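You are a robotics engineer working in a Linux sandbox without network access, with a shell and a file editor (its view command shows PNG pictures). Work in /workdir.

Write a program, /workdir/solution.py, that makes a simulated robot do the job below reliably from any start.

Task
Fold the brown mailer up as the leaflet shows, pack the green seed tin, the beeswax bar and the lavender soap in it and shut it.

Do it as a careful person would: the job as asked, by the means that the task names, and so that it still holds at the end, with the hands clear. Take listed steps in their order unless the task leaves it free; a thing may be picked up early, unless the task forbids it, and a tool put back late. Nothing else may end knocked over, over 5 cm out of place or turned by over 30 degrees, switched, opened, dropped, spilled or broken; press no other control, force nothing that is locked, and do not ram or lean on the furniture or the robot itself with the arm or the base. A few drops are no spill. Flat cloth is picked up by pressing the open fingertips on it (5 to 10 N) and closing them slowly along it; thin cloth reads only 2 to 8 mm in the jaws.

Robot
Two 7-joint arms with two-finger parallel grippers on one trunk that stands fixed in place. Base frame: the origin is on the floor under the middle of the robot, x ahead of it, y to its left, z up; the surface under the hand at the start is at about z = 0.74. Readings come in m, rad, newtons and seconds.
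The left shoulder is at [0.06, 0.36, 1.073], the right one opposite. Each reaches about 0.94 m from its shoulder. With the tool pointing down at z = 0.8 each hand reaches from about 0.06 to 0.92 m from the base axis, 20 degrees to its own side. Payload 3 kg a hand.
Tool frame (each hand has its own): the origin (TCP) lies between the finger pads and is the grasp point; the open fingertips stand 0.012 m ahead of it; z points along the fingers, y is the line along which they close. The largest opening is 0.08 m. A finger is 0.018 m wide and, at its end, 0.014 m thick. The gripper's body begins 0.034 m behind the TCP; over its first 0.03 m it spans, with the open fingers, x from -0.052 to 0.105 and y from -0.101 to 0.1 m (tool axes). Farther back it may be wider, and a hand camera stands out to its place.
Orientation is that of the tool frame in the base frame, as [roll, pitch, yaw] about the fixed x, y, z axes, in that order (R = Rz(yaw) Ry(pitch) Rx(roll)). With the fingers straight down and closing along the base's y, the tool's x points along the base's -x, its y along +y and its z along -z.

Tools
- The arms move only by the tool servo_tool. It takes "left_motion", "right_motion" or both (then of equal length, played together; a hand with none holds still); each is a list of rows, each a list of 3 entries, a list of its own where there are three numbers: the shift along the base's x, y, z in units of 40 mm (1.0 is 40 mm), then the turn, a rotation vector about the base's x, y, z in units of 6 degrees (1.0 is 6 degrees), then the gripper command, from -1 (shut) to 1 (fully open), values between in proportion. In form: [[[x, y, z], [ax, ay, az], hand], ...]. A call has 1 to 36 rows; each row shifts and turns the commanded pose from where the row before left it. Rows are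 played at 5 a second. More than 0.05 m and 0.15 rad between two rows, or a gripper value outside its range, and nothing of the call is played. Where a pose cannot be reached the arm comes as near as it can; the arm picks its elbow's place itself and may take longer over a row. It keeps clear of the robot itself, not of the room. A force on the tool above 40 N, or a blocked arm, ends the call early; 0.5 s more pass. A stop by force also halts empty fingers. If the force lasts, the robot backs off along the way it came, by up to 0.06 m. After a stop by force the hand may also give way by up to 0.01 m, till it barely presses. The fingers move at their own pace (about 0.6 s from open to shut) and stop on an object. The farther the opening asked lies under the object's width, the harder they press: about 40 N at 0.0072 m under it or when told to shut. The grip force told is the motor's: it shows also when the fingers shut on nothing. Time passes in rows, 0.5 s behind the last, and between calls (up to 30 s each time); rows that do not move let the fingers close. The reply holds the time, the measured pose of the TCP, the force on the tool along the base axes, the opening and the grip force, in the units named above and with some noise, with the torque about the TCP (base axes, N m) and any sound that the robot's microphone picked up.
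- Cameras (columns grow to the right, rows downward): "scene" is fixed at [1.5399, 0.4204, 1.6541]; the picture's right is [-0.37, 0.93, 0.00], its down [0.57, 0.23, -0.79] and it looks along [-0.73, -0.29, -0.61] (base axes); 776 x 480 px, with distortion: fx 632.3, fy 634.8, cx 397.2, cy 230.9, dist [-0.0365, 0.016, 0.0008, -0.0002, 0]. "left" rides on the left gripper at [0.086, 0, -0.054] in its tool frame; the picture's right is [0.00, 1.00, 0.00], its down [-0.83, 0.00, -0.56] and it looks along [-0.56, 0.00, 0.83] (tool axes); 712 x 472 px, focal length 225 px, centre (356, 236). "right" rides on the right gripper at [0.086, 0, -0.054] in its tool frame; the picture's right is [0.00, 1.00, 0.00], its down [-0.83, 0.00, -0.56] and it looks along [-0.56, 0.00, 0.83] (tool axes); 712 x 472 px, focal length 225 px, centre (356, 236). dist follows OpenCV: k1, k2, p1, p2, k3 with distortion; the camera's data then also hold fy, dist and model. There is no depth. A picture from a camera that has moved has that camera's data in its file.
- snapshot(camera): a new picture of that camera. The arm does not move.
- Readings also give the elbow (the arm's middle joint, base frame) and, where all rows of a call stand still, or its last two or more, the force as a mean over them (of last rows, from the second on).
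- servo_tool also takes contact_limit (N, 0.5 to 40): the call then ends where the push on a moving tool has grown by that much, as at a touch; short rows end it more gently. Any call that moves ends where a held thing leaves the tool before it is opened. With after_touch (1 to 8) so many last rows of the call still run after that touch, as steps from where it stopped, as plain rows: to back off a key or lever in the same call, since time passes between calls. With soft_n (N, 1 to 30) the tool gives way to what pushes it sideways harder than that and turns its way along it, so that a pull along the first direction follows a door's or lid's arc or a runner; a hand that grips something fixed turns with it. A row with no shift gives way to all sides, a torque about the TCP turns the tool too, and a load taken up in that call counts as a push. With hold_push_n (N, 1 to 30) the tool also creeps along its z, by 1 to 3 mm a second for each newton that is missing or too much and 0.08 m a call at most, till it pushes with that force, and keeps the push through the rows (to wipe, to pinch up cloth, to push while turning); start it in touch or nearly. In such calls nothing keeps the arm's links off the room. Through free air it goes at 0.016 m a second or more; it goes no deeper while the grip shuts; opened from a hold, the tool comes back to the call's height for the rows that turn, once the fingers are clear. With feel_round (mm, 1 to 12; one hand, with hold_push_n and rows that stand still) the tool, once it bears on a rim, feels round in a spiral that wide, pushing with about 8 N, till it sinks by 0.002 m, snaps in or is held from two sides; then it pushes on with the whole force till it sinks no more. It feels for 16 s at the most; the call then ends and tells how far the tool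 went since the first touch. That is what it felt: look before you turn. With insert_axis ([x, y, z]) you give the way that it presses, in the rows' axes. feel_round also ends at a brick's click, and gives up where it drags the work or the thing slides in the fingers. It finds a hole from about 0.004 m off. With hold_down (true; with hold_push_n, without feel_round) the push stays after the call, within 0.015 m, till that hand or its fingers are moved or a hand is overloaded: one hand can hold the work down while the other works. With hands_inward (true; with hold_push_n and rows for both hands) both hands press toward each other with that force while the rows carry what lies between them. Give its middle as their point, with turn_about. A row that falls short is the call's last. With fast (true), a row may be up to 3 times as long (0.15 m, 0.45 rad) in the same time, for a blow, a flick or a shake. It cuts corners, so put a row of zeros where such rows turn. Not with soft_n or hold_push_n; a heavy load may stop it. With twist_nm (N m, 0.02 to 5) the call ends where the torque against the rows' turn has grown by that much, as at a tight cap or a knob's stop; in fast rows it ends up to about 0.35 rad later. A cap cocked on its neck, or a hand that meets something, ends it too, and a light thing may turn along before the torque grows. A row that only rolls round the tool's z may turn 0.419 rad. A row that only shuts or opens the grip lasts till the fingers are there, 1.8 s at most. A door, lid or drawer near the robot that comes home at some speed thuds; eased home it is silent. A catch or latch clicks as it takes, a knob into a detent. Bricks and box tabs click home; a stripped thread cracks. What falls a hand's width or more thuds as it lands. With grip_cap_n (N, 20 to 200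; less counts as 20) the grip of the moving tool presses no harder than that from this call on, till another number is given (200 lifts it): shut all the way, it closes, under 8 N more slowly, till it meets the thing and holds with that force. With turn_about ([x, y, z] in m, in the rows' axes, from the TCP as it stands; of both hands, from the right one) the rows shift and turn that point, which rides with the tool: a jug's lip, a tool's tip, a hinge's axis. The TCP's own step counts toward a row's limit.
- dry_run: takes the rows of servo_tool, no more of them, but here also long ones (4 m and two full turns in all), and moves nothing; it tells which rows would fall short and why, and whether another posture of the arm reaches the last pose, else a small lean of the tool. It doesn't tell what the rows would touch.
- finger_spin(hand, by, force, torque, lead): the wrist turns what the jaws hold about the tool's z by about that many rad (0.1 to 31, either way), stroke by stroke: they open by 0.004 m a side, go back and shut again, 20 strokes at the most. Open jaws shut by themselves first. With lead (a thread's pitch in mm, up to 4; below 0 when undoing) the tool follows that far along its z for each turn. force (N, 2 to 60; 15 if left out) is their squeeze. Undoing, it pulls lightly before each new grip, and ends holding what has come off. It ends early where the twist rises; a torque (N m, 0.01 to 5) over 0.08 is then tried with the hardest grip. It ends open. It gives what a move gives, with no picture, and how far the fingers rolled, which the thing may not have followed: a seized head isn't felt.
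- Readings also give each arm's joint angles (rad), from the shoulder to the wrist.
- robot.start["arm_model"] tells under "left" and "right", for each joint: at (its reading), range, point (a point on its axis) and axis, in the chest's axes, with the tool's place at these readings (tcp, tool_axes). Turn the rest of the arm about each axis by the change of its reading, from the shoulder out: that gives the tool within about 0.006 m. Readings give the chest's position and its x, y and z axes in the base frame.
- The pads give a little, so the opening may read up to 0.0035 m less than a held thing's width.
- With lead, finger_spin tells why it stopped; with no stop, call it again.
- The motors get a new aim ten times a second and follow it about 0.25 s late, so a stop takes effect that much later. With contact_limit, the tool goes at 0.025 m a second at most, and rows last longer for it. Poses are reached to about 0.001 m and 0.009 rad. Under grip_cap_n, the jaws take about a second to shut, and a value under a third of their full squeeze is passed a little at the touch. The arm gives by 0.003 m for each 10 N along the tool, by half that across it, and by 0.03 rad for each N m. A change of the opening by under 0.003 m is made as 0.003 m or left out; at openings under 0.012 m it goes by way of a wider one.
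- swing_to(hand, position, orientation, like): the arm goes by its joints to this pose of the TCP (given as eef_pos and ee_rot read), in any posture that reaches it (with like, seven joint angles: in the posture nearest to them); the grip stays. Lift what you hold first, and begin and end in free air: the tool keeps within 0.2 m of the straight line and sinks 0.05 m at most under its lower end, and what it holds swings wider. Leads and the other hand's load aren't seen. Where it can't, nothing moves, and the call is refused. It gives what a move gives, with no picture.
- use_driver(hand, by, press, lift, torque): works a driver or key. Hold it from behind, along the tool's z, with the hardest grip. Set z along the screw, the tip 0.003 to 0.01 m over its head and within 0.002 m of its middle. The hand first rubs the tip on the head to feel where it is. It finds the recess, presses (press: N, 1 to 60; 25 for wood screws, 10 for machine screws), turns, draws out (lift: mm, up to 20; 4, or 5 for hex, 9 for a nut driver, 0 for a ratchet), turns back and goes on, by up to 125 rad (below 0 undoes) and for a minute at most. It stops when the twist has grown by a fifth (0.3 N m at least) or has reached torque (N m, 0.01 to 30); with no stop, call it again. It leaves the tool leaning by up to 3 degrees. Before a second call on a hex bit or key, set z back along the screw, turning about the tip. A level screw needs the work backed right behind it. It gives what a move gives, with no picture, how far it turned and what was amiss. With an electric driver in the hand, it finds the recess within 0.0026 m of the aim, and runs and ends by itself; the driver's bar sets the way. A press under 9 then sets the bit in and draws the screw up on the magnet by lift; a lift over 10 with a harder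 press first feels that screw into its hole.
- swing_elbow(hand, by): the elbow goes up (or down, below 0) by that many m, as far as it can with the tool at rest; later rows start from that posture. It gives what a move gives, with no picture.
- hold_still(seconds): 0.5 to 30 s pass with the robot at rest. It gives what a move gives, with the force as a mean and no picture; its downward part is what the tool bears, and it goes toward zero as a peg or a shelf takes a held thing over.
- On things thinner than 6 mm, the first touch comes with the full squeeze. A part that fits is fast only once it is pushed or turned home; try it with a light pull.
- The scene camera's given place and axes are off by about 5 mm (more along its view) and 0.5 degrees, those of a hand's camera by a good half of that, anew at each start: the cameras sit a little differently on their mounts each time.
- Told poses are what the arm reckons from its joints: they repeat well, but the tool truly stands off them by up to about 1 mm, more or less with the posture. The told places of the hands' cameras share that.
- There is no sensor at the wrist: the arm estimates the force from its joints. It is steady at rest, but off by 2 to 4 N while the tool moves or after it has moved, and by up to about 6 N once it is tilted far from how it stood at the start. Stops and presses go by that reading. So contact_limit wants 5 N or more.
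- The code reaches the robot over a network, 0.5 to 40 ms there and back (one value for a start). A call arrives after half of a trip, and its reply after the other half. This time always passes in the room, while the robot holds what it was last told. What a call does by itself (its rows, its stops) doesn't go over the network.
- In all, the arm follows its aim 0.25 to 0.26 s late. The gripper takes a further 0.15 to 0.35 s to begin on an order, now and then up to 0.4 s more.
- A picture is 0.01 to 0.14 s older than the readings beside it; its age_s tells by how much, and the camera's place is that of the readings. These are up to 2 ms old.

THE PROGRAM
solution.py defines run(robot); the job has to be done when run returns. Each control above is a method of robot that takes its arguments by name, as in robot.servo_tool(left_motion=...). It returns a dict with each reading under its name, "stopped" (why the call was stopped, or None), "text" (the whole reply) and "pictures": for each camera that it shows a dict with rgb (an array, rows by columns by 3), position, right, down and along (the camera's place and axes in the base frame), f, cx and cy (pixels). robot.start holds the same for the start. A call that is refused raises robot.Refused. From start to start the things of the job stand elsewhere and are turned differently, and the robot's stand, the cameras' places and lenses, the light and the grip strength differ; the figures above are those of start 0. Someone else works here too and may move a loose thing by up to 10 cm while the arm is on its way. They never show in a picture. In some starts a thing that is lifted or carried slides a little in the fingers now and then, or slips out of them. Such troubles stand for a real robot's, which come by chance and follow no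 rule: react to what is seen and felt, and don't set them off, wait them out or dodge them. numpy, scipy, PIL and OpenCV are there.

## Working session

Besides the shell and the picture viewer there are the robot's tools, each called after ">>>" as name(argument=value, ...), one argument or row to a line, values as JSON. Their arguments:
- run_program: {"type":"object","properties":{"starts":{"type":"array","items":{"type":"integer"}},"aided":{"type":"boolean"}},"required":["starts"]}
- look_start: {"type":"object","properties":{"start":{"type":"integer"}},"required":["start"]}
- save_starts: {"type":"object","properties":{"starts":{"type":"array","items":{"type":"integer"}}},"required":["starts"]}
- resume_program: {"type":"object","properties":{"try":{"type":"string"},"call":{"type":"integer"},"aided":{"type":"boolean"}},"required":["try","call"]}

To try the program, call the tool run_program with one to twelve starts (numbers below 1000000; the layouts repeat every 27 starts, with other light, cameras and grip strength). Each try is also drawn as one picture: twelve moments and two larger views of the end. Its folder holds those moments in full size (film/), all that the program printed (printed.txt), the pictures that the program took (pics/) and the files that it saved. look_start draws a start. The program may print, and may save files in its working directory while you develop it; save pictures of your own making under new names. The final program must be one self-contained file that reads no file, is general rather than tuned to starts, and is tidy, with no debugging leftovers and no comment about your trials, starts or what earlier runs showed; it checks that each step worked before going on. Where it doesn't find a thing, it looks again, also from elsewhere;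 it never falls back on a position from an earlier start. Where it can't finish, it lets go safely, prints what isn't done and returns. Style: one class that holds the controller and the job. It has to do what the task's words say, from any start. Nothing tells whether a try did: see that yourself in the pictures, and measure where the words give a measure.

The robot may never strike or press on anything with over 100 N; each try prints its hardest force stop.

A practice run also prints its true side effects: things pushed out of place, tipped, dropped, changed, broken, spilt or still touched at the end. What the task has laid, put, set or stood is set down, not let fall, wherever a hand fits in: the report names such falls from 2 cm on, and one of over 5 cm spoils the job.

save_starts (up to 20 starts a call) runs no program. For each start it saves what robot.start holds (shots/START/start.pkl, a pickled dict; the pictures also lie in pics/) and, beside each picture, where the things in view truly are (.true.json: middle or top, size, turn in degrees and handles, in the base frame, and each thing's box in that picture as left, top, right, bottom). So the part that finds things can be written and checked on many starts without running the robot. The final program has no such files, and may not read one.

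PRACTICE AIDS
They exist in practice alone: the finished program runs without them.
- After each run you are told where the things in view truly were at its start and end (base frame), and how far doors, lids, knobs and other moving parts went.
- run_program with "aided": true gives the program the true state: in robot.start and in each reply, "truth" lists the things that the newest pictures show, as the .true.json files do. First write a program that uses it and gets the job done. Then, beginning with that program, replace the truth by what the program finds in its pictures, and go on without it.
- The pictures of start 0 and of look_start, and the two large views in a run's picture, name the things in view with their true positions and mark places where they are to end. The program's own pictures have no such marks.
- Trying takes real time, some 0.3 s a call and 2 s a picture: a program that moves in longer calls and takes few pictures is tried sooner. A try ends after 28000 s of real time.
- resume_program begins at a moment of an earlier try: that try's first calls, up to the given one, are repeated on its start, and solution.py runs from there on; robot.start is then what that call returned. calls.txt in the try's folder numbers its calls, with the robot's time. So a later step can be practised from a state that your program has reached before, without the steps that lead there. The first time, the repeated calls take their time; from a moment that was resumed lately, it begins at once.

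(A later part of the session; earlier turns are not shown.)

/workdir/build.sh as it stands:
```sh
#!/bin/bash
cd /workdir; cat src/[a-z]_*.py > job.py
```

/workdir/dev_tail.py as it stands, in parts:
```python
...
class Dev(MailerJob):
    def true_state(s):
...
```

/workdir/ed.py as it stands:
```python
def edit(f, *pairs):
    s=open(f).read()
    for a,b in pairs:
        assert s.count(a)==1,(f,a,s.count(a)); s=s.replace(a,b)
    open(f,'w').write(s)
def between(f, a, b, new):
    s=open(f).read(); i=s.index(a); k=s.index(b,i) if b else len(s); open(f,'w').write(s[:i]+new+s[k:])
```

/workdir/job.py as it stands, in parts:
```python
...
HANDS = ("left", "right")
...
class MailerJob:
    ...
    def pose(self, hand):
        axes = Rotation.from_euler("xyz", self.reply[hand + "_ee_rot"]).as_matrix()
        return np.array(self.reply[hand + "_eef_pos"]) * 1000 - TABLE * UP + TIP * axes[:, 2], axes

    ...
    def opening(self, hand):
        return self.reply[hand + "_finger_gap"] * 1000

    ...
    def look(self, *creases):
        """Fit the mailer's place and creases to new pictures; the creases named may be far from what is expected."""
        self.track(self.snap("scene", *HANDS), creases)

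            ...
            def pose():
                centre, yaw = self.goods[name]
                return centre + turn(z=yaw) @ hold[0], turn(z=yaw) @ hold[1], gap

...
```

```bash
cd /workdir && ls runs/080_start116/film; awk '{print}' runs/080_start116/calls.txt | sed -n 330,630p | awk '{printf "%s:%s:%s ", $1,$2,substr($4,1,4)} END{print ""}'; cat dev_tail.py; cat mkdev.sh
```

```text
00_0s.png
01_85s.png
02_180s.png
03_266s.png
04_411s.png
05_516s.png
06_646s.png
07_727s.png
08_828s.png
09_888s.png
10_960s.png
11_1019s.png
330:588.1:serv 331:592.6:serv 332:598.1:hold 333:601.2:serv 334:602.3:serv 335:603.0:serv 336:607.2:serv 337:609.1:serv 338:610.5:serv 339:611.7:serv 340:612.8:serv 341:614.9:serv 342:615.8:serv 343:618.0:serv 344:619.4:serv 345:620.5:serv 346:621.3:serv 347:622.4:serv 348:623.1:serv 349:624.4:serv 350:626.5:serv 351:628.0:serv 352:630.3:serv 353:631.5:serv 354:632.6:serv 355:634.3:serv 356:636.4:serv 357:637.3:serv 358:639.8:serv 359:641.4:serv 360:644.2:swin 361:646.0:swin 362:646.0:snap 363:646.1:snap 364:646.1:snap 365:648.8:swin 366:650.0:serv 367:650.0:snap 368:650.0:snap 369:650.0:snap 370:651.8:serv 371:653.7:serv 372:655.0:serv 373:656.8:swin 374:656.8:snap 375:656.9:snap 376:656.9:snap 377:659.4:serv 378:663.7:serv 379:668.2:serv 380:673.7:hold 381:676.9:serv 382:678.0:serv 383:678.7:serv 384:682.8:serv 385:684.7:serv 386:686.0:serv 387:686.7:serv 388:688.4:serv 389:689.3:serv 390:690.2:serv 391:691.3:serv 392:692.2:serv 393:693.9:serv 394:694.9:serv 395:696.0:serv 396:696.8:serv 397:698.5:serv 398:700.6:serv 399:702.6:serv 400:704.9:serv 401:706.0:serv 402:707.1:serv 403:708.9:serv 404:710.8:serv 405:711.7:serv 406:714.2:serv 407:715.3:serv 408:716.2:serv 409:718.0:serv 410:720.7:swin 411:722.5:swin 412:722.5:snap 413:722.5:snap 414:722.5:snap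 415:725.7:swin 416:727.0:serv 417:727.0:snap 418:727.0:snap 419:727.0:snap 420:728.8:serv 421:730.7:serv 422:731.9:serv 423:734.6:swin 424:736.5:serv 425:737.7:serv 426:738.4:serv 427:742.5:serv 428:744.5:serv 429:745.8:serv 430:747.0:serv 431:748.1:serv 432:749.0:serv 433:750.0:serv 434:751.1:serv 435:752.0:serv 436:752.9:serv 437:753.6:serv 438:754.7:serv 439:755.5:serv 440:756.8:serv 441:758.9:serv 442:760.5:serv 443:762.8:serv 444:763.9:serv 445:765.2:serv 446:766.9:serv 447:768.9:serv 448:769.9:serv 449:772.4:serv 450:773.5:serv 451:774.5:serv 452:776.2:serv 453:779.3:swin 454:781.0:swin 455:781.0:snap 456:781.0:snap 457:781.0:snap 458:784.2:swin 459:785.5:serv 460:785.5:snap 461:785.5:snap 462:785.5:snap 463:787.3:serv 464:789.2:serv 465:790.3:serv 466:793.1:swin 467:795.0:serv 468:796.2:serv 469:796.9:serv 470:801.0:serv 471:802.9:serv 472:804.3:serv 473:805.5:serv 474:806.6:serv 475:807.5:serv 476:808.4:serv 477:809.5:serv 478:810.5:serv 479:811.4:serv 480:812.1:serv 481:813.0:serv 482:813.7:serv 483:815.2:serv 484:817.4:serv 485:818.9:serv 486:821.3:serv 487:822.4:serv 488:823.5:serv 489:825.2:serv 490:827.5:serv 491:828.4:serv 492:831.0:serv 493:832.1:serv 494:833.0:serv 495:834.7:serv 496:837.8:swin 497:839.5:swin 498:839.5:snap 499:839.5:snap 500:839.5:snap 501:842.7:swin 502:843.9:serv 503:843.9:snap 504:843.9:snap 505:844.0:snap 506:845.7:serv 507:847.6:serv 508:848.7:serv 509:851.5:swin 510:853.4:serv 511:854.6:serv 512:855.3:serv 513:859.4:serv 514:861.4:serv 515:862.7:serv 516:863.9:serv 517:865.0:serv 518:866.1:serv 519:867.0:serv 520:868.1:serv 521:869.1:serv 522:870.2:serv 523:870.9:serv 524:872.0:serv 525:872.7:serv 526:874.2:serv 527:876.4:serv 528:878.4:serv 529:880.7:serv 530:882.2:serv 531:883.3:serv 532:885.0:serv 533:887.5:serv 534:888.5:serv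 535:891.0:serv 536:892.1:serv 537:893.0:serv 538:894.7:serv 539:897.8:swin 540:899.6:swin 541:899.7:snap 542:899.7:snap 543:899.7:snap 544:902.8:swin 545:904.0:serv 546:904.0:snap 547:904.1:snap 548:904.1:snap 549:905.8:serv 550:907.8:serv 551:909.3:serv 552:912.0:swin 553:913.9:serv 554:915.2:serv 555:915.9:serv 556:920.0:serv 557:921.9:serv 558:923.2:serv 559:924.5:serv 560:925.6:serv 561:926.7:serv 562:927.6:serv 563:928.5:serv 564:929.4:serv 565:930.5:serv 566:931.3:serv 567:932.4:serv 568:933.1:serv 569:934.6:serv 570:936.7:serv 571:938.8:serv 572:941.1:serv 573:942.6:serv 574:943.7:serv 575:945.5:serv 576:947.6:serv 577:948.5:serv 578:951.0:serv 579:952.1:serv 580:953.0:serv 581:954.7:serv 582:957.9:swin 583:959.5:swin 584:959.5:snap 585:959.6:snap 586:959.6:snap 587:962.9:swin 588:964.1:serv 589:964.1:snap 590:964.2:snap 591:964.2:snap 592:966.0:serv 593:968.0:serv 594:969.3:serv 595:972.1:swin 596:974.0:serv 597:975.2:serv 598:975.9:serv 599:980.0:serv 600:981.9:serv 601:983.3:serv 602:984.0:serv 603:985.1:serv 604:986.2:serv 605:987.1:serv 606:988.2:serv 607:989.1:serv 608:990.3:serv 609:991.0:serv 610:992.1:serv 611:993.0:serv 612:994.5:serv 613:996.6:serv 614:998.2:serv 615:1000.5:serv 616:1001.6:serv 617:1002.7:serv 618:1004.5:serv 619:1007.2:serv 620:1008.1:serv 621:1010.6:serv 622:1011.7:serv 623:1012.6:serv 624:1014.3:serv 625:1017.5:swin 626:1019.2:swin 627:1019.2:snap 628:1019.2:snap 629:1019.2:snap 


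# ======================================================================= development harness
import builtins, pickle, time, os, traceback, glob
np.set_printoptions(precision=1, suppress=True, linewidth=220)
NAMES = {"front": "front wall", "back": "back wall", "lid": "lid", "tuck": "tuck flap"}
for _s, _w in ((1, "right"), (-1, "left")):
    for _k, _n in (("front ear", "front ear"), ("back ear", "back ear"), ("outer", "outer wall"), ("top", "wall top"), ("inner", "inner wall"), ("wing", "lid wing")):
        NAMES[_k, _s] = f"{_w} {_n}"
SHORT = {k: "".join(w[0] for w in n.split()) if n != "lid" else n for k, n in NAMES.items()}
def log(*a):
    with open("log.txt", "a") as f: builtins.print(*a, file=f)
def where():
    f = sys._getframe(); o = []
    while f:
        if f.f_code.co_name in vars(MailerJob) and f.f_code.co_name not in ("move", "go", "work", "come", "attempt", "run", "shift", "snap", "track"): o.append(f"{f.f_code.co_name}:{f.f_lineno}")
        f = f.f_back
    return "<".join(o[:3])
class Proxy:
    def __init__(s, robot):
        s.r = robot; s.start = robot.start; s.Refused = robot.Refused; s.n = 0; s.T = {}; s.job = None; s.take(robot.start); s.pics = []
    def take(s, o):
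        for t in o.get("truth") or []: s.T[t["name"]] = t
    def __getattr__(s, name):
        def call(**kw):
            try: o = getattr(s.r, name)(**kw)
            except s.Refused as e:
                s.n += 1; log(s.n, "REFUSED", name, str(e)[:200], where()); raise
            s.n += 1; s.take(o); j = s.job
            if name == "snapshot": s.pics.append((kw["camera"], o["pictures"][kw["camera"]])); return o
            old, j.reply = j.reply, o
            hands = [h for h in HANDS if h + "_motion" in kw or kw.get("hand") == h or name == "servo_tool" and j.pressing == h and o["stopped"]] or HANDS
            txt = " | ".join(f"{h[0]} {j.local(j.pose(h)[0])} e{j.local(j.pose(h)[0]) - j.local(j.aim[h][0]) if name != 'swing_to' else ''} F{np.array(o[h + '_wrist_force']) @ turn(z=j.yaw)} g{j.opening(h):.1f}" for h in hands)
            j.reply = old
            extra = [l for l in o["text"].split("\n") if "heard" in l or "out of reach" in l]
            log(f"  {s.n} {o['clock']:.0f}s {where()} {txt} {s.brief()}", *extra, "STOP " + o["stopped"][:110] if o["stopped"] else "")
            return o
        return call
    last = {}
    def brief(s, full=False):
        if "brown mailer" not in s.T: return ""
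        m = s.T["brown mailer"]; now = {SHORT[k]: s.T["brown mailer " + n]["now"] for k, n in NAMES.items() if "brown mailer " + n in s.T}
        now.update(x=m["centre"][0] * 1000, y=m["centre"][1] * 1000, yaw=m["yaw"], tilt=m["tilt"])
        for k, t in s.T.items():
            if k in GOODS or k == "mailer leaflet": now.update({k.split()[-1] + "X": t["centre"][0] * 1000, k.split()[-1] + "Y": t["centre"][1] * 1000})
        ch = {k: v for k, v in now.items() if abs(v - s.last.get(k, 0)) > 1.4 or full and abs(v) > 1.4}; s.last = {**s.last, **ch}
        return " ".join(f"{k}={v:.0f}" for k, v in ch.items())
class Dev(MailerJob):
    def true_state(s):
        T = s.robot.T; st = s.state.copy()
        if "brown mailer" in T:
            m = T["brown mailer"]; st[:3] = *np.array(m["centre"][:2]) * 1000, s.yaw + wrap(m["yaw"] - s.yaw)
            piv = [(T["brown mailer " + NAMES[k]]["pivot"], PANELS[k][1]) for k in ("front", "back", ("outer", 1), ("outer", -1)) if "brown mailer " + NAMES[k] in T]
            if len(piv) == 4 and m["tilt"] < 2:
                W, L = (np.array([p[i][:2] for p in piv], float) for i in (0, 1)); W *= 1000
                st[:2] = (W.mean(0) * 4 + st[:2]) / 5; W -= W.mean(0)
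                st[2] += 0.6 * wrap(np.degrees(np.arctan2((L[:, 0] * W[:, 1] - L[:, 1] * W[:, 0]).sum(), (L * W).sum())) - st[2])
        for i, k in enumerate(CREASES):
            if "brown mailer " + NAMES[k] in T: st[3 + i] = T["brown mailer " + NAMES[k]]["now"]
        return st
    def dump(s, kind, **more):
        r = s.robot; pics, r.pics = r.pics, []
        keep = {k: v for k, v in s.reply.items() if k.startswith(("left", "right"))}
        for _, p in pics: p["jpg"] = cv2.imencode(".jpg", p["rgb"][..., ::-1], [1, 98, cv2.IMWRITE_JPEG_SAMPLING_FACTOR, cv2.IMWRITE_JPEG_SAMPLING_FACTOR_444])[1]
        pickle.dump(dict(kind=kind, where=where(), pics=[(c, {k: v for k, v in p.items() if k != "rgb"}) for c, p in pics], reply=keep, state=s.state.copy(),
                         true=s.true_state(), T=dict(r.T), goods=dict(s.goods), locked=set(s.locked), certainty=s.certainty, held=s.held, mounts=dict(s.mounts), wood=dict(s.wood), **more), open(f"d{r.n + s.base:04}_{kind}.pkl", "wb"))
    def true_good(s, name):
        t = s.robot.T[name]; return np.array([t["centre"][0] * 1000, t["centre"][1] * 1000, t['foot_top_z'][0] * 1000 - TABLE]), t["yaw"]
    def view(s, camera, picture):
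        v = super().view(camera, picture)
        if s.siding is None: s.surveyed.append((camera, picture, {k: v for k, v in s.reply.items() if k.startswith(("left", "right"))}))
        return v
    def calibrate(s, views):
        pickle.dump(dict(views=s.surveyed, state=s.state.copy(), true=s.true_state(), T=dict(s.robot.T)), open("survey.pkl", "wb")); s.robot.pics = []
        super().calibrate(views); log("  CALIB", *s.mounts.values(), "err", (s.state - s.true_state())[:3], "scores", np.array([s.agreement([v], 0.8)[0] for v in views]))
    def good_err(s, name, seen):
        return f"ERR {seen[0] - s.true_good(name)[0]} {wrap(2 * (seen[1] - s.true_good(name)[1])) / 2:.0f} t{s.robot.T[name]['tilt']}" if name in s.robot.T else ""
    def seek_good(s, name, views):
        seen = super().seek_good(name, views); log(f"  {s.robot.n} SEEK {name} {seen[0]} {seen[1]:.0f} {s.good_err(name, seen)}")
        if s.siding is not None: s.dump("seek", name=name)
        return seen
    def plan_work(s):
        super().plan_work(); l = s.robot.T.get("mailer leaflet"); log("  PLAN", s.work_place, "from", s.state[:3], "leaflet", s.leaflet, *(("err", (s.leaflet[0] - np.array(l["centre"]) * 1000) @ turn(z=s.leaflet[1]) + (0, 96.5, 0)) if l and s.leaflet else ()))
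    def track(s, views, creases):
        s.dump("look", creases=creases); was = s.state.copy(); true = s.true_state(); t = time.time()
        s.fits = []
        try: super().track(views, creases)
        finally:
            if "track" in TRUTH: s.state = true
            log(f"  {s.robot.n} LOOK {where()} {time.time() - t:.0f}s", [round(f[0]) for f in s.fits], f"moved {(s.state - was)[:3]}", " ".join(f"{SHORT[k]}={s.angle(k):.0f}" for k in creases if abs(s.angle(k)) > 3),
                *(("ERR", (s.state - true)[:3], " ".join(f"{SHORT[k]}={e:.0f}" for k, e in zip(CREASES, (s.state - true)[3:]) if abs(e) > 3.5)) if s.robot.T else ()))
    def agreement(s, views, scale, *a):
        v = super().agreement(views, scale, *a)
        if scale == 0.8 and hasattr(s, "fits"): s.fits.append((v[0], s.state.copy()))
        return v
    def look_at_good(s, name, hand):
        was = dict(s.goods)
        try: d = super().look_at_good(name, hand)
        finally: s.dump("good", name=name, hand=hand, was=was)
        log(f"  {s.robot.n} GOOD {name} {s.goods[name][0]} {s.goods[name][1]:.0f} moved {d:.1f} {s.good_err(name, s.goods[name])}"); return d
    def recover(s, creases):
        try: super().recover(creases)
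        except Exception as e: log("TROUBLE in recover", repr(e)[:200], "<".join(f"{f.name}:{f.lineno}" for f in traceback.extract_tb(e.__traceback__)[:0:-1])); raise
    def attempt(s, name, work, done, creases):
        s.index += 1
        if s.index < s.first: return True
        if s.index > LAST: return False
        keep = {k: v for k, v in vars(s).items() if k not in ("robot", "reply", "surveyed", "first", "base")}
        pickle.dump((keep, s.robot.T, s.robot.n + s.base), open(f"step{s.index:02}.pkl", "wb"))
        t = time.time(); log(f"== step {s.index} {name} at call {s.robot.n + s.base}")
        tries = [0]
        def logged():
            tries[0] += 1
            if tries[0] > TRIES: raise SystemExit
            try: work()
            except Exception as e: log("TROUBLE", repr(e)[:200], "<".join(f"{f.name}:{f.lineno}" for f in traceback.extract_tb(e.__traceback__)[:0:-1])); raise
            finally: log(f"-- {name}: {s.robot.brief(True)} est {s.state}")
        try: ok = super().attempt(name, logged, done, creases)
        except SystemExit: ok = False
        log(f"== {'ok' if ok else 'FAILED'} {name} tries {tries[0]} real {time.time() - t:.0f}s"); return ok
import sys
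def run(robot):
    p = Proxy(robot); j = Dev(p); p.job = j; j.surveyed = []; j.index = -1; j.first = 0; j.base = 0
    if RESUME:
        keep, T, j.base = pickle.load(open(f"/workdir/runs/{RESUME[0]}/step{RESUME[1]:02}.pkl", "rb")); vars(j).update(keep); p.T = {**T, **p.T}
        j.first, j.index = RESUME[1], -1; j.pressing = None; j.look()
    try: j.run()
    except Exception: log(traceback.format_exc()); raise
#!/bin/bash
# usage: mkdev.sh "truth parts" resume last tries
cd /workdir; ./build.sh; cat job.py dev_tail.py > solution.py
echo "TRUTH='${1}'.split(); RESUME=${2:-None}; LAST=${3:-99}; TRIES=${4:-4}" >> solution.py; python3 -c "import solution"
```

View /workdir/runs/080_start116/film.png

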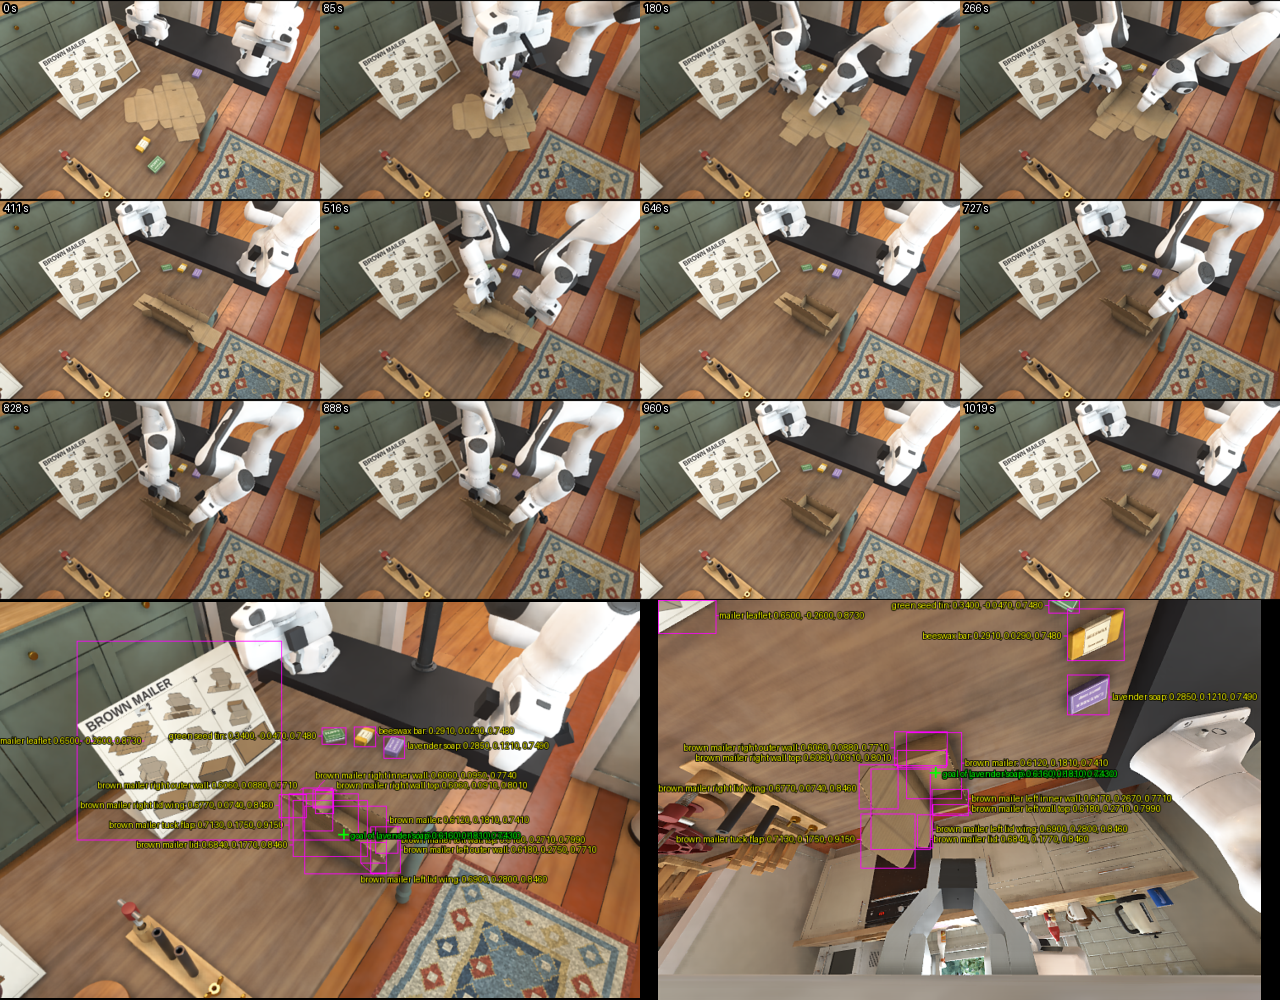

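```bash
cd /workdir && cp solution.py bak/solution_079.py; grep -h "heard.*click" runs/07[67]_*/log.txt | grep roll_side | cut -c1-220 | head -60; ./mkdev.sh "" None 9 2
```

```text
  374 660s insist:1653<roll_side:1633<tried:1821 l [-90.5   1.   19. ] e[ 0.  1. 10.] F[-4.4 -6.1 22.1] g9.6 bw=88 lwt=83 liw=97 heard: click 
  422 734s insist:1653<roll_side:1633<tried:1821 r [89.5  1.4 20.2] e[-1.   1.4 11.2] F[ 2.4 -6.3 20.2] g9.6 rwt=82 riw=98 heard: click 
  347 640s insist:1653<roll_side:1633<tried:1821 l [-90.2   1.2  17.8] e[0.3 1.2 8.8] F[-0.9 -4.3 19.2] g9.5 bw=88 low=90 lwt=83 liw=98 heard: click 
  395 714s insist:1653<roll_side:1633<tried:1821 r [89.4  0.  19.9] e[-1.1  0.  10.9] F[ 3.  -7.7 20.9] g9.5 rwt=81 riw=100 heard: click 
  356 639s insist:1653<roll_side:1633<tried:1821 l [-89.7   0.3  19.6] e[ 0.8  0.3 10.6] F[ 1.4 -8.6 22.7] g9.5 bw=88 lwt=84 liw=96 heard: click 
  404 715s insist:1653<roll_side:1633<tried:1821 r [89.9  0.5 20. ] e[-0.6  0.5 11. ] F[ 1.1 -7.3 19.7] g9.5 rwt=80 riw=100 heard: click 
  410 696s insist:1653<roll_side:1633<tried:1821 l [-90.1   0.7  19.5] e[ 0.4  0.7 10.5] F[  1.6 -11.6  24.9] g9.4 lwt=83 liw=98 heard: click 
  458 770s insist:1653<roll_side:1633<tried:1821 r [90.  -0.5 21.2] e[-0.5 -0.5 12.2] F[ 5.1 -7.2 21.8] g9.4 row=90 rwt=80 riw=101 heard: click 
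  510 926s insist:1653<roll_side:1633<tried:1821 l [-89.2   0.5  19.2] e[ 1.3  0.5 10.2] F[ 1.3 -5.8 20.3] g9.6 bw=88 lwt=83 liw=98 heard: click 
  558 1002s insist:1653<roll_side:1633<tried:1821 r [90.2  1.4 19.6] e[-0.3  1.4 10.6] F[ 2.2 -5.8 22.1] g9.6 rwt=82 riw=98 heard: click 
  402 731s insist:1653<roll_side:1633<tried:1821 l [-89.9   0.7  18.1] e[0.6 0.7 9.1] F[-0.6 -7.1 19.4] g9.5 bw=88 lwt=83 liw=97 heard: click 
  451 807s insist:1653<roll_side:1633<tried:1821 r [90.8  1.1 19.1] e[ 0.3  1.1 10.1] F[ 4.5 -4.4 19.5] g9.5 rwt=82 riw=99 heard: click 
  311 578s insist:1653<roll_side:1633<tried:1821 l [-89.7   1.4  19. ] e[ 0.8  1.4 10. ] F[-2.6 -5.2 22.3] g9.5 bw=88 lwt=83 liw=97 heard: click 
  359 653s insist:1653<roll_side:1633<tried:1821 r [89.9  0.3 20.3] e[-0.6  0.3 11.3] F[ 5.3 -8.5 20.6] g9.5 rwt=81 riw=99 heard: click 
  380 669s insist:1653<roll_side:1633<tried:1821 l [-89.5   0.9  19.2] e[ 1.   0.9 10.2] F[ 1.6 -5.6 19. ] g9.5 lwt=82 liw=98 y=47 heard: click 
  428 744s insist:1653<roll_side:1633<tried:1821 r [90.3  1.  20.6] e[-0.2  1.  11.6] F[ 4.1 -5.2 23.2] g9.5 rwt=81 riw=99 y=48 heard: click 
  396 684s insist:1653<roll_side:1633<tried:1821 l [-89.6   0.7  19.3] e[ 0.9  0.7 10.3] F[ -0.6 -10.5  22.8] g9.5 bw=88 lwt=83 liw=98 heard: click 
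  444 759s insist:1653<roll_side:1633<tried:1821 r [89.5  1.2 19.9] e[-1.   1.2 10.9] F[-0.2 -6.6 20.1] g9.5 rwt=84 riw=97 heard: click 
  295 560s insist:1653<roll_side:1633<tried:1821 l [-89.6   1.9  18.4] e[0.9 1.9 9.4] F[ 1.7 -7.7 19.7] g9.5 bw=88 lwt=84 liw=96 heard: click 
  343 637s insist:1653<roll_side:1633<tried:1821 r [89.5  0.8 20.1] e[-1.   0.8 11.1] F[ 3.  -4.  21.9] g9.5 rwt=83 riw=98 heard: click 
  382 665s insist:1653<roll_side:1633<tried:1821 l [-89.9   0.9  17.1] e[0.6 0.9 8.1] F[ 1.8 -5.9 22.9] g9.5 lwt=85 liw=95 heard: click 
  430 738s insist:1653<roll_side:1633<tried:1821 r [88.7  0.6 21.7] e[-1.8  0.6 12.7] F[ 5.9 -3.9 22.7] g9.5 row=90 rwt=80 riw=100 heard: click 
  377 667s roll_side:1643<tried:1821 l [-86.9   0.6  60.7] e[1.1 0.6 7.7] F[ 1.3 -4.6 18.5] g0.0 fw=88 bw=88 lwt=92 liw=87 heard: click 
  418 728s insist:1653<roll_side:1633<tried:1821 r [90.8  0.9 20.1] e[ 0.3  0.9 11.1] F[ 4.4 -7.5 17.5] g9.4 rwt=80 riw=100 heard: click 
  376 655s insist:1675<roll_side:1655<tried:1844 l [-90.9   1.   19.9] e[-0.4  1.  10.9] F[-0.2 -7.3 24.1] g9.6 bw=88 lwt=83 liw=97 heard: click 
  424 730s insist:1675<roll_side:1655<tried:1844 r [89.6  0.  20.5] e[-0.9  0.  11.5] F[ 2.7 -4.7 19.8] g9.6 rwt=81 riw=100 heard: click 
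  353 633s insist:1675<roll_side:1655<tried:1844 l [-90.2   0.8  18.8] e[0.3 0.8 9.8] F[ 1.  -8.1 21.4] g9.5 bw=88 lwt=84 liw=96 y=67 heard: click 
  401 708s insist:1675<roll_side:1655<tried:1844 r [88.8  0.8 19.8] e[-1.7  0.8 10.8] F[ 2.5 -8.6 20.7] g9.5 rwt=81 riw=100 heard: click 
  364 650s insist:1675<roll_side:1655<tried:1844 l [-90.    1.   18.2] e[0.5 1.  9.2] F[ 1.6 -6.8 21.9] g9.5 bw=88 lwt=85 liw=95 heard: click 
  439 762s roll_side:1665<tried:1844 r [87.1  0.8 60.6] e[-0.9  0.8  7.6] F[-1.1 -4.2 12.6] g0.0 row=90 rwt=89 riw=90 heard: click 
  295 554s insist:1675<roll_side:1655<tried:1844 l [-89.3   0.6  19.2] e[ 1.2  0.6 10.2] F[-0.2 -8.3 22.7] g9.5 bw=88 lwt=82 liw=98 heard: click 
  343 629s insist:1675<roll_side:1655<tried:1844 r [89.6  0.6 20.6] e[-0.9  0.6 11.6] F[ 2.2 -5.5 21.4] g9.5 rwt=81 riw=99 heard: click 
  349 619s insist:1675<roll_side:1655<tried:1844 l [-89.9   0.7  19.3] e[ 0.6  0.7 10.3] F[-0.9 -8.  20.5] g9.6 bw=86 lwt=81 liw=100 heard: click 
  397 695s insist:1675<roll_side:1655<tried:1844 r [89.5  0.9 19.6] e[-1.   0.9 10.6] F[ 0.4 -8.  18.3] g9.6 rwt=82 riw=99 heard: click 
  398 704s insist:1675<roll_side:1655<tried:1844 l [-90.1   0.8  18.9] e[0.4 0.8 9.9] F[ 0.9 -9.  22.6] g9.6 bw=88 lwt=84 liw=96 heard: click 
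  446 779s insist:1675<roll_side:1655<tried:1844 r [89.4  1.  20. ] e[-1.1  1.  11. ] F[ 4.5 -5.8 21.6] g9.6 rwt=83 riw=98 heard: click 
  492 827s insist:1675<roll_side:1655<tried:1844 l [-89.9   3.2  21.2] e[ 0.6  3.2 12.2] F[ 1.2 -6.1 24.4] g9.6 lwt=86 liw=95 heard: click 
  540 900s insist:1675<roll_side:1655<tried:1844 r [90.1  1.2 20.5] e[-0.4  1.2 11.5] F[ 2.9 -7.6 17.6] g9.6 rwt=80 riw=100 heard: click 
  337 622s insist:1675<roll_side:1655<tried:1844 l [-91.2   0.7  19.7] e[-0.7  0.7 10.7] F[-2.1 -9.3 25.6] g9.5 bw=88 lwt=83 liw=97 heard: click 
  436 769s roll_side:1665<tried:1844 r [85.8  0.8 60.2] e[-2.2  0.8  7.2] F[ 0.1 -4.4 10. ] g0.0 rwt=88 riw=91 heard: click 
  329 594s insist:1675<roll_side:1655<tried:1844 l [-89.9   0.4  20. ] e[ 0.6  0.4 11. ] F[-2.5 -7.7 24.6] g9.5 bw=86 lwt=81 liw=99 heard: click 
  377 670s insist:1675<roll_side:1655<tried:1844 r [89.2 -0.7 21.6] e[-1.3 -0.7 12.6] F[ 4.1 -6.1 25.7] g9.5 rwt=81 riw=100 heard: click 
  314 580s roll_side:1665<tried:1844 l [-87.7   1.2  60.6] e[0.3 1.2 7.6] F[ 1.9 -1.6 14.3] g0.0 bw=88 lwt=91 liw=88 heard: click 
  362 658s roll_side:1665<tried:1844 r [87.3  0.5 59.9] e[-0.7  0.5  6.9] F[ 0.9  0.4 10.4] g0.0 rwt=88 riw=91 heard: click 
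  435 763s insist:1675<roll_side:1655<tried:1844 l [-90.4   0.1  20.3] e[ 0.1  0.1 11.3] F[-1.2 -9.1 21.3] g9.4 bw=87 lwt=84 liw=96 heard: click 
  483 839s insist:1675<roll_side:1655<tried:1844 r [90.2  1.9 20.6] e[-0.3  1.9 11.6] F[ 2.6 -7.1 23.4] g9.4 rwt=82 riw=98 heard: click 
  328 616s insist:1675<roll_side:1655<tried:1844 l [-89.9   1.2  18.6] e[0.6 1.2 9.6] F[-0.4 -6.2 19.8] g9.5 bw=88 lwt=82 liw=98 heard: click 
  376 692s insist:1675<roll_side:1655<tried:1844 r [89.   1.4 20.2] e[-1.5  1.4 11.2] F[ 2.6 -6.7 20.5] g9.5 rwt=81 riw=100 heard: click 
```

>>> run_program(
  starts=[116],
  aided=true,
)

```text
start 116: the program ran to its end; ended at 764 s after 450 calls; force stops 1, the hardest at 40 N; side effects: none; picture: runs/081_start116/film.png
truly, at the start (base frame, m): brown mailer middle [0.523, 0.143, 0.741], turned -135.0 degrees; green seed tin middle [0.846, 0.244, 0.748], turned 173.0 degrees; brown mailer inside top [0.526, 0.14, 0.743], turned -135.0 degrees; beeswax bar middle [0.805, 0.146, 0.748], turned -177.0 degrees; lavender soap middle [0.285, 0.121, 0.749], turned 9.0 degrees; brown mailer right back ear middle [0.499, 0.008, 0.741], turned to 0.0 degrees (shut 90.0, open 0.0); brown mailer right lid wing middle [0.562, -0.043, 0.741], turned to 0.0 degrees (shut 90.0, open 0.0); brown mailer right wall top middle [0.413, 0.034, 0.741], turned to -0.0 degrees (shut 90.0, open 0.0); brown mailer right inner wall middle [0.391, 0.012, 0.741], turned to -0.0 degrees (shut 90.0, open 0.0); brown mailer right outer wall middle [0.436, 0.057, 0.741], turned to -0.0 degrees (shut 90.0, open 0.0); brown mailer back wall middle [0.58, 0.086, 0.741], turned to -0.0 degrees (shut 90.0, open 0.0); mailer leaflet middle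 [0.65, -0.26, 0.873], turned 178.0 degrees; brown mailer lid middle [0.635, 0.03, 0.741], turned to -0.0 degrees (shut 90.0, open 0.0); brown mailer right front ear middle [0.388, 0.12, 0.741], turned to -0.0 degrees (shut 90.0, open 0.0); brown mailer tuck flap middle [0.688, -0.024, 0.741], turned to -0.0 degrees (shut 90.0, open 0.0); brown mailer left front ear middle [0.547, 0.278, 0.741], turned to -0.0 degrees (shut 90.0, open 0.0)
truly, at the end (base frame, m): brown mailer middle [0.615, 0.176, 0.741], turned -94.0 degrees; green seed tin middle [0.341, -0.046, 0.748], turned 167.0 degrees; brown mailer inside top [0.619, 0.176, 0.743], turned -94.0 degrees; beeswax bar middle [0.291, 0.029, 0.748], turned -177.0 degrees; lavender soap middle [0.285, 0.121, 0.749], turned 9.0 degrees; brown mailer right lid wing middle [0.678, 0.068, 0.846], turned to -1.3 degrees (shut 90.0, open 0.0); brown mailer left lid wing middle [0.693, 0.274, 0.846], turned to 0.4 degrees (shut 90.0, open 0.0); brown mailer right wall top middle [0.608, 0.086, 0.8], turned to 90.2 degrees (shut 90.0, open 0.0); brown mailer left wall top middle [0.621, 0.266, 0.8], turned to 90.4 degrees (shut 90.0, open 0.0); brown mailer tuck flap middle [0.714, 0.169, 0.916], turned to -1.3 degrees (shut 90.0, open 0.0); brown mailer right outer wall middle [0.608, 0.083, 0.771], turned to 89.5 degrees (shut 90.0, open 0.0); brown mailer right inner wall middle [0.608, 0.09, 0.771], turned to 89.1 degrees (shut 90.0, open 0.0); brown mailer left outer wall middle [0.621, 0.27, 0.771], turned to 89.5 degrees (shut 90.0, open 0.0); brown mailer left inner wall middle [0.621, 0.262, 0.771], turned to 88.9 degrees (shut 90.0, open 0.0); brown mailer lid middle [0.685, 0.171, 0.846], turned to -21.0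 degrees (shut 90.0, open 0.0); mailer leaflet middle [0.65, -0.26, 0.873], turned 178.0 degrees
truly, parts that move: brown mailer right back ear turns from 90 (shut) to 0 (open) degrees: 0 at the start, -47.7 to 164.1 on the way, 90 at the end; brown mailer right lid wing turns from 90 (shut) to 0 (open) degrees: 0 at the start, -1.4 to 0.1 on the way, -1.3 at the end; brown mailer right wall top turns from 90 (shut) to 0 (open) degrees: -0 at the start, -0 to 98.9 on the way, 90.2 at the end; brown mailer right inner wall turns from 90 (shut) to 0 (open) degrees: -0 at the start, -0 to 109.2 on the way, 89.1 at the end; brown mailer right outer wall turns from 90 (shut) to 0 (open) degrees: -0 at the start, -0 to 90.6 on the way, 89.5 at the end; brown mailer back wall turns from 90 (shut) to 0 (open) degrees: -0 at the start, -0 to 153.2 on the way, 89.2 at the end; brown mailer lid turns from 90 (shut) to 0 (open) degrees: -0 at the start, -46.3 to 1.1 on the way, -21 at the end; brown mailer right front ear turns from 90 (shut) to 0 (open) degrees: -0 at the start, -19.1 to 163.8 on the way, 90 at the end
making room: the green seed tin slipped out of the jaws
Not done: folding the right wing, folding the left wing, folding the tuck flap, packing the green seed tin, packing the beeswax bar, packing the lavender soap, shutting the lid
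```

```bash
cd /workdir && sed -n '/== step 9/,/== ok locking the right/p' runs/081_start116/log.txt | cut -c1-230
```

```text
== step 9 locking the right wall at call 402
  403 694s travel:525<take_hold:1266<roll_side:1626 l [-73.6 -53.5 103.2] e F[-0.9  0.1 -0.7] g0.0  
  404 695s travel:532<take_hold:1266<roll_side:1626 l [-73.7 -53.8 103. ] e[-0.2 -0.3 -0.3] F[-1.  -0.1 -0.6] g36.0  
  407 LOOK look:924<take_hold:1267<roll_side:1626 1s [219, 75] moved [-0.   0.2  0.1]  ERR [-0.8  0.1  0.1] 
  408 697s take_hold:1268<roll_side:1626<tried:1850 l [-73.8 -53.5  68.1] e[-0.3 -0.4 -0.2] F[ 1.9 -0.3 -0.4] g36.0  
  409 699s take_hold:1269<roll_side:1626<tried:1850 l [-55.7 -52.   38.5] e[0.3 0.4 0.5] F[-0.4  1.2 -1.8] g36.0  
  410 700s grip:450<take_hold:1271<roll_side:1626 l [-55.7 -52.2  38.5] e[0.3 0.3 0.5] F[-0.4  1.1 -1.8] g2.9  
  411 702s travel:525<roll_side:1635<tried:1850 r [231.7 -22.2 109. ] e F[ 0.6 -0.3 -0.5] g0.0  
  414 LOOK look:924<roll_side:1636<tried:1850 1s [192, -15] moved [0.4 0.2 0.6]  ERR [-0.6 -0.1 -0.1] 
  415 704s roll_side:1638<tried:1850 l [-63.3 -52.1  44.3] e[0.2 0.1 0.6] F[-0.4 -0.7 -1.7] g2.9 | r [232.  -22.2  39.4] e[ 0.4 -0.2  0.1] F[ 1.2  0.8 -0.3] g0.0 y=177 tilt=10 
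  416 709s roll_side:1640<tried:1850 l [-56.6 -52.4  38.6] e[-0.2 -0.2  0.6] F[-1.2 -0.7 -1.9] g2.9 | r [170.8 -21.5  81.7] e[-0.2  0.5 -0.1] F[ 1.7 -1.5 -1.5] g0.0 row=45 rwt=10 riw=9 tilt=0 
  417 713s roll_side:1643<tried:1850 r [55.4 -0.2 72.1] e[ 0.2 -0.2  0.5] F[2.3 0.9 2.1] g0.0 row=91 rwt=66 riw=11 
  418 719s wait:453<roll_side:1644<tried:1850 l [-56.8 -52.3  38.5] e[-0.4 -0.1  0.5] F[-1.3  0.4 -2.1] g2.9 | r [55.4 -0.  72.1] e[ 0.1 -0.   0.5] F[2.3 0.8 1.8] g0.0  
  419 722s roll_side:1645<tried:1850 r [175.5  -0.1  91. ] e[ 0.4 -0.1  0.6] F[ 0.9 -0.4 -1. ] g0.0 row=51 rwt=36 riw=2 
  420 723s roll_side:1649<tried:1850 r [201.4   0.1  85.5] e[-0.2  0.1  0.7] F[ 0.4  0.7 -1.4] g53.7 y=175 
  421 724s grip:450<roll_side:1650<tried:1850 r [201.4   0.2  85.2] e[-0.2  0.2  0.4] F[ 0.5  0.7 -1.7] g53.7  
  422 728s roll_side:1651<tried:1850 r [85.   0.3 70.6] e[-0.1  0.3  1.1] F[ 2.7  0.6 -0.1] g53.6 row=91 rwt=62 riw=7 
  423 730s roll_side:1652<tried:1850 r [70.3 -0.  54.7] e[ 0.2 -0.   1.1] F[1.8 0.9 0.5] g53.7 rwt=82 riw=9 
  424 731s insist:1678<roll_side:1654<tried:1850 r [70.3 -0.2 42. ] e[-0.4 -0.2  1.2] F[1.2 0.3 1.1] g53.7 rwt=98 riw=11 
  425 732s grip:450<roll_side:1655<tried:1850 r [70.3 -0.2 41.9] e[-0.4 -0.2  1.1] F[ 1.4 -0.   0.7] g53.7  
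  426 734s insist:1678<roll_side:1654<tried:1850 r [74.8  0.2 31.3] e[-0.7  0.2  1.3] F[ 0.9 -0.6  1.9] g50.8 riw=28 
  427 734s grip:450<roll_side:1655<tried:1850 r [75.3 -0.3 30.9] e[-0.2 -0.3  0.9] F[-0.9 -0.2 -0.7] g42.1 rbe=96 riw=32 
  428 735s insist:1678<roll_side:1654<tried:1850 r [80.3  0.5 25.2] e[-0.2  0.5  1.2] F[-0.3 -0.9  1.8] g42.0 rfe=95 riw=43 
  429 736s grip:450<roll_side:1655<tried:1850 r [79.9  0.4 25.4] e[-0.6  0.4  1.4] F[-1.1 -0.6  0.8] g32.3 rbe=94 riw=48 
  430 737s insist:1678<roll_side:1654<tried:1850 r [84.7 -0.2 22.2] e[-0.3 -0.2  1.2] F[-0.8  0.7 -0.7] g32.3 rfe=94 riw=56 
  431 739s grip:450<roll_side:1655<tried:1850 r [85.8  0.3 23. ] e[0.8 0.3 2. ] F[ 0.8  0.7 -0.4] g20.4 rfe=90 rbe=90 row=89 rwt=74 riw=93 STOP stopped in row 1 (right hand): the held thing left the tool; the commanded pose is now
  432 740s insist:1678<roll_side:1654<tried:1850 r [87.6 -0.5 21. ] e[-0.9 -0.5  0. ] F[-3.1 -0.7 -0.6] g22.1 rwt=82 riw=85 
  433 741s grip:450<roll_side:1655<tried:1850 r [87.6 -0.2 21.3] e[-0.9 -0.2  0.3] F[-2.1 -0.2  0. ] g16.1 rwt=76 riw=94 
  434 741s insist:1678<roll_side:1656<tried:1850 r [88.3 -0.3 21.5] e[-2.2 -0.3  0.5] F[-4.5 -1.  -0.5] g15.9  
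  435 742s grip:450<roll_side:1657<tried:1850 r [89.9  0.6 20.9] e[-0.6  0.6 -0.1] F[-2.  -0.   1.8] g9.3 rwt=71 riw=109 
  436 744s insist:1678<roll_side:1658<tried:1850 r [89.4  0.5 20.8] e[-1.1  0.5 11.8] F[ 4.6 -6.3 21.5] g9.3  
  437 746s grip:450<roll_side:1659<tried:1850 r [89.5  0.4 20.7] e[-1.   0.4 11.7] F[1.  1.2 0. ] g24.1 rwt=78 riw=101 
  438 748s roll_side:1661<tried:1850 r [88.7 -0.5 85.2] e[ 0.7 -0.5  0.2] F[ 0.6  0.8 -2.7] g24.1  
  439 750s grip:450<roll_side:1662<tried:1850 r [88.7 -0.4 85.1] e[ 0.7 -0.4  0.1] F[ 0.9  0.9 -2.6] g0.0  
  440 751s grip:450<let_go:476<roll_side:1665 l [-57.2 -52.5  38.6] e[-0.8 -0.2  0.6] F[ 1.6  1.7 -1. ] g29.8 rwt=79 riw=100 
  441 752s let_go:477<roll_side:1665<tried:1850 l [-82.1 -53.9  82.3] e[-0.7 -0.9  1. ] F[ 0.2  1.7 -1.1] g29.8  
  442 755s grip:450<let_go:478<roll_side:1665 l [-82.1 -53.7  81.9] e[-0.8 -0.7  0.6] F[ 1.   0.9 -1.8] g0.0  
  443 756s roll_side:1666<tried:1850 r [88.9  0.1 67.9] e[ 0.9  0.1 -0.1] F[ 0.4  0.6 -0.1] g0.0  
  444 758s roll_side:1668<tried:1850 r [86.7 -0.1 60.4] e[-1.3 -0.1  7.4] F[ 2.  -5.1 12.8] g0.0 row=90 rwt=90 riw=89 heard: click 
  445 760s roll_side:1672<tried:1850 r [88.1 -0.7 99.7] e[ 0.1 -0.7 -0.3] F[-0.3  0.2 -1.2] g0.0  
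  446 762s travel:525<park:560<review:933 r [206.7 -80.2 314.7] e F[-1.2  0.7 -0.5] g0.0  
  447 764s travel:525<park:560<review:933 l [-193.4 -108.1  315.4] e F[ 1.2 -0.5 -2.1] g0.0  
  450 LOOK review:935<roll_side:1673<tried:1850 1s [206, 206, 3] moved [-0.7  0.8 -0.2] row=90 ERR [-1.1 -0.1 -0.3] 
-- locking the right wall: fw=89 bw=89 lid=-21 rfe=90 rbe=90 row=90 rwt=90 riw=89 lfe=89 lbe=89 low=90 lwt=90 liw=89 x=615 y=176 yaw=-94 tinX=341 tinY=-46 barX=291 barY=29 soapX=285 soapY=121 leafletX=650 leafletY=-260 est [613.5 
== ok locking the right wall tries 1 real 145s
```

```bash
cd /workdir && cat > /tmp/e2.py <<'EOF'
from ed import edit
edit("dev_tail.py", ("j.pressing = None; j.look()", "j.pressing = None; j.aim = {h: j.pose(h) for h in HANDS}; j.gap = {h: j.opening(h) for h in HANDS}; j.state = j.true_state(); j.look()"))
EOF
PYTHONPATH=.:$PYTHONPATH python3 /tmp/e2.py && ./mkdev.sh "" '("081_start116",9)' 9 1
```

```text
(no output)
```

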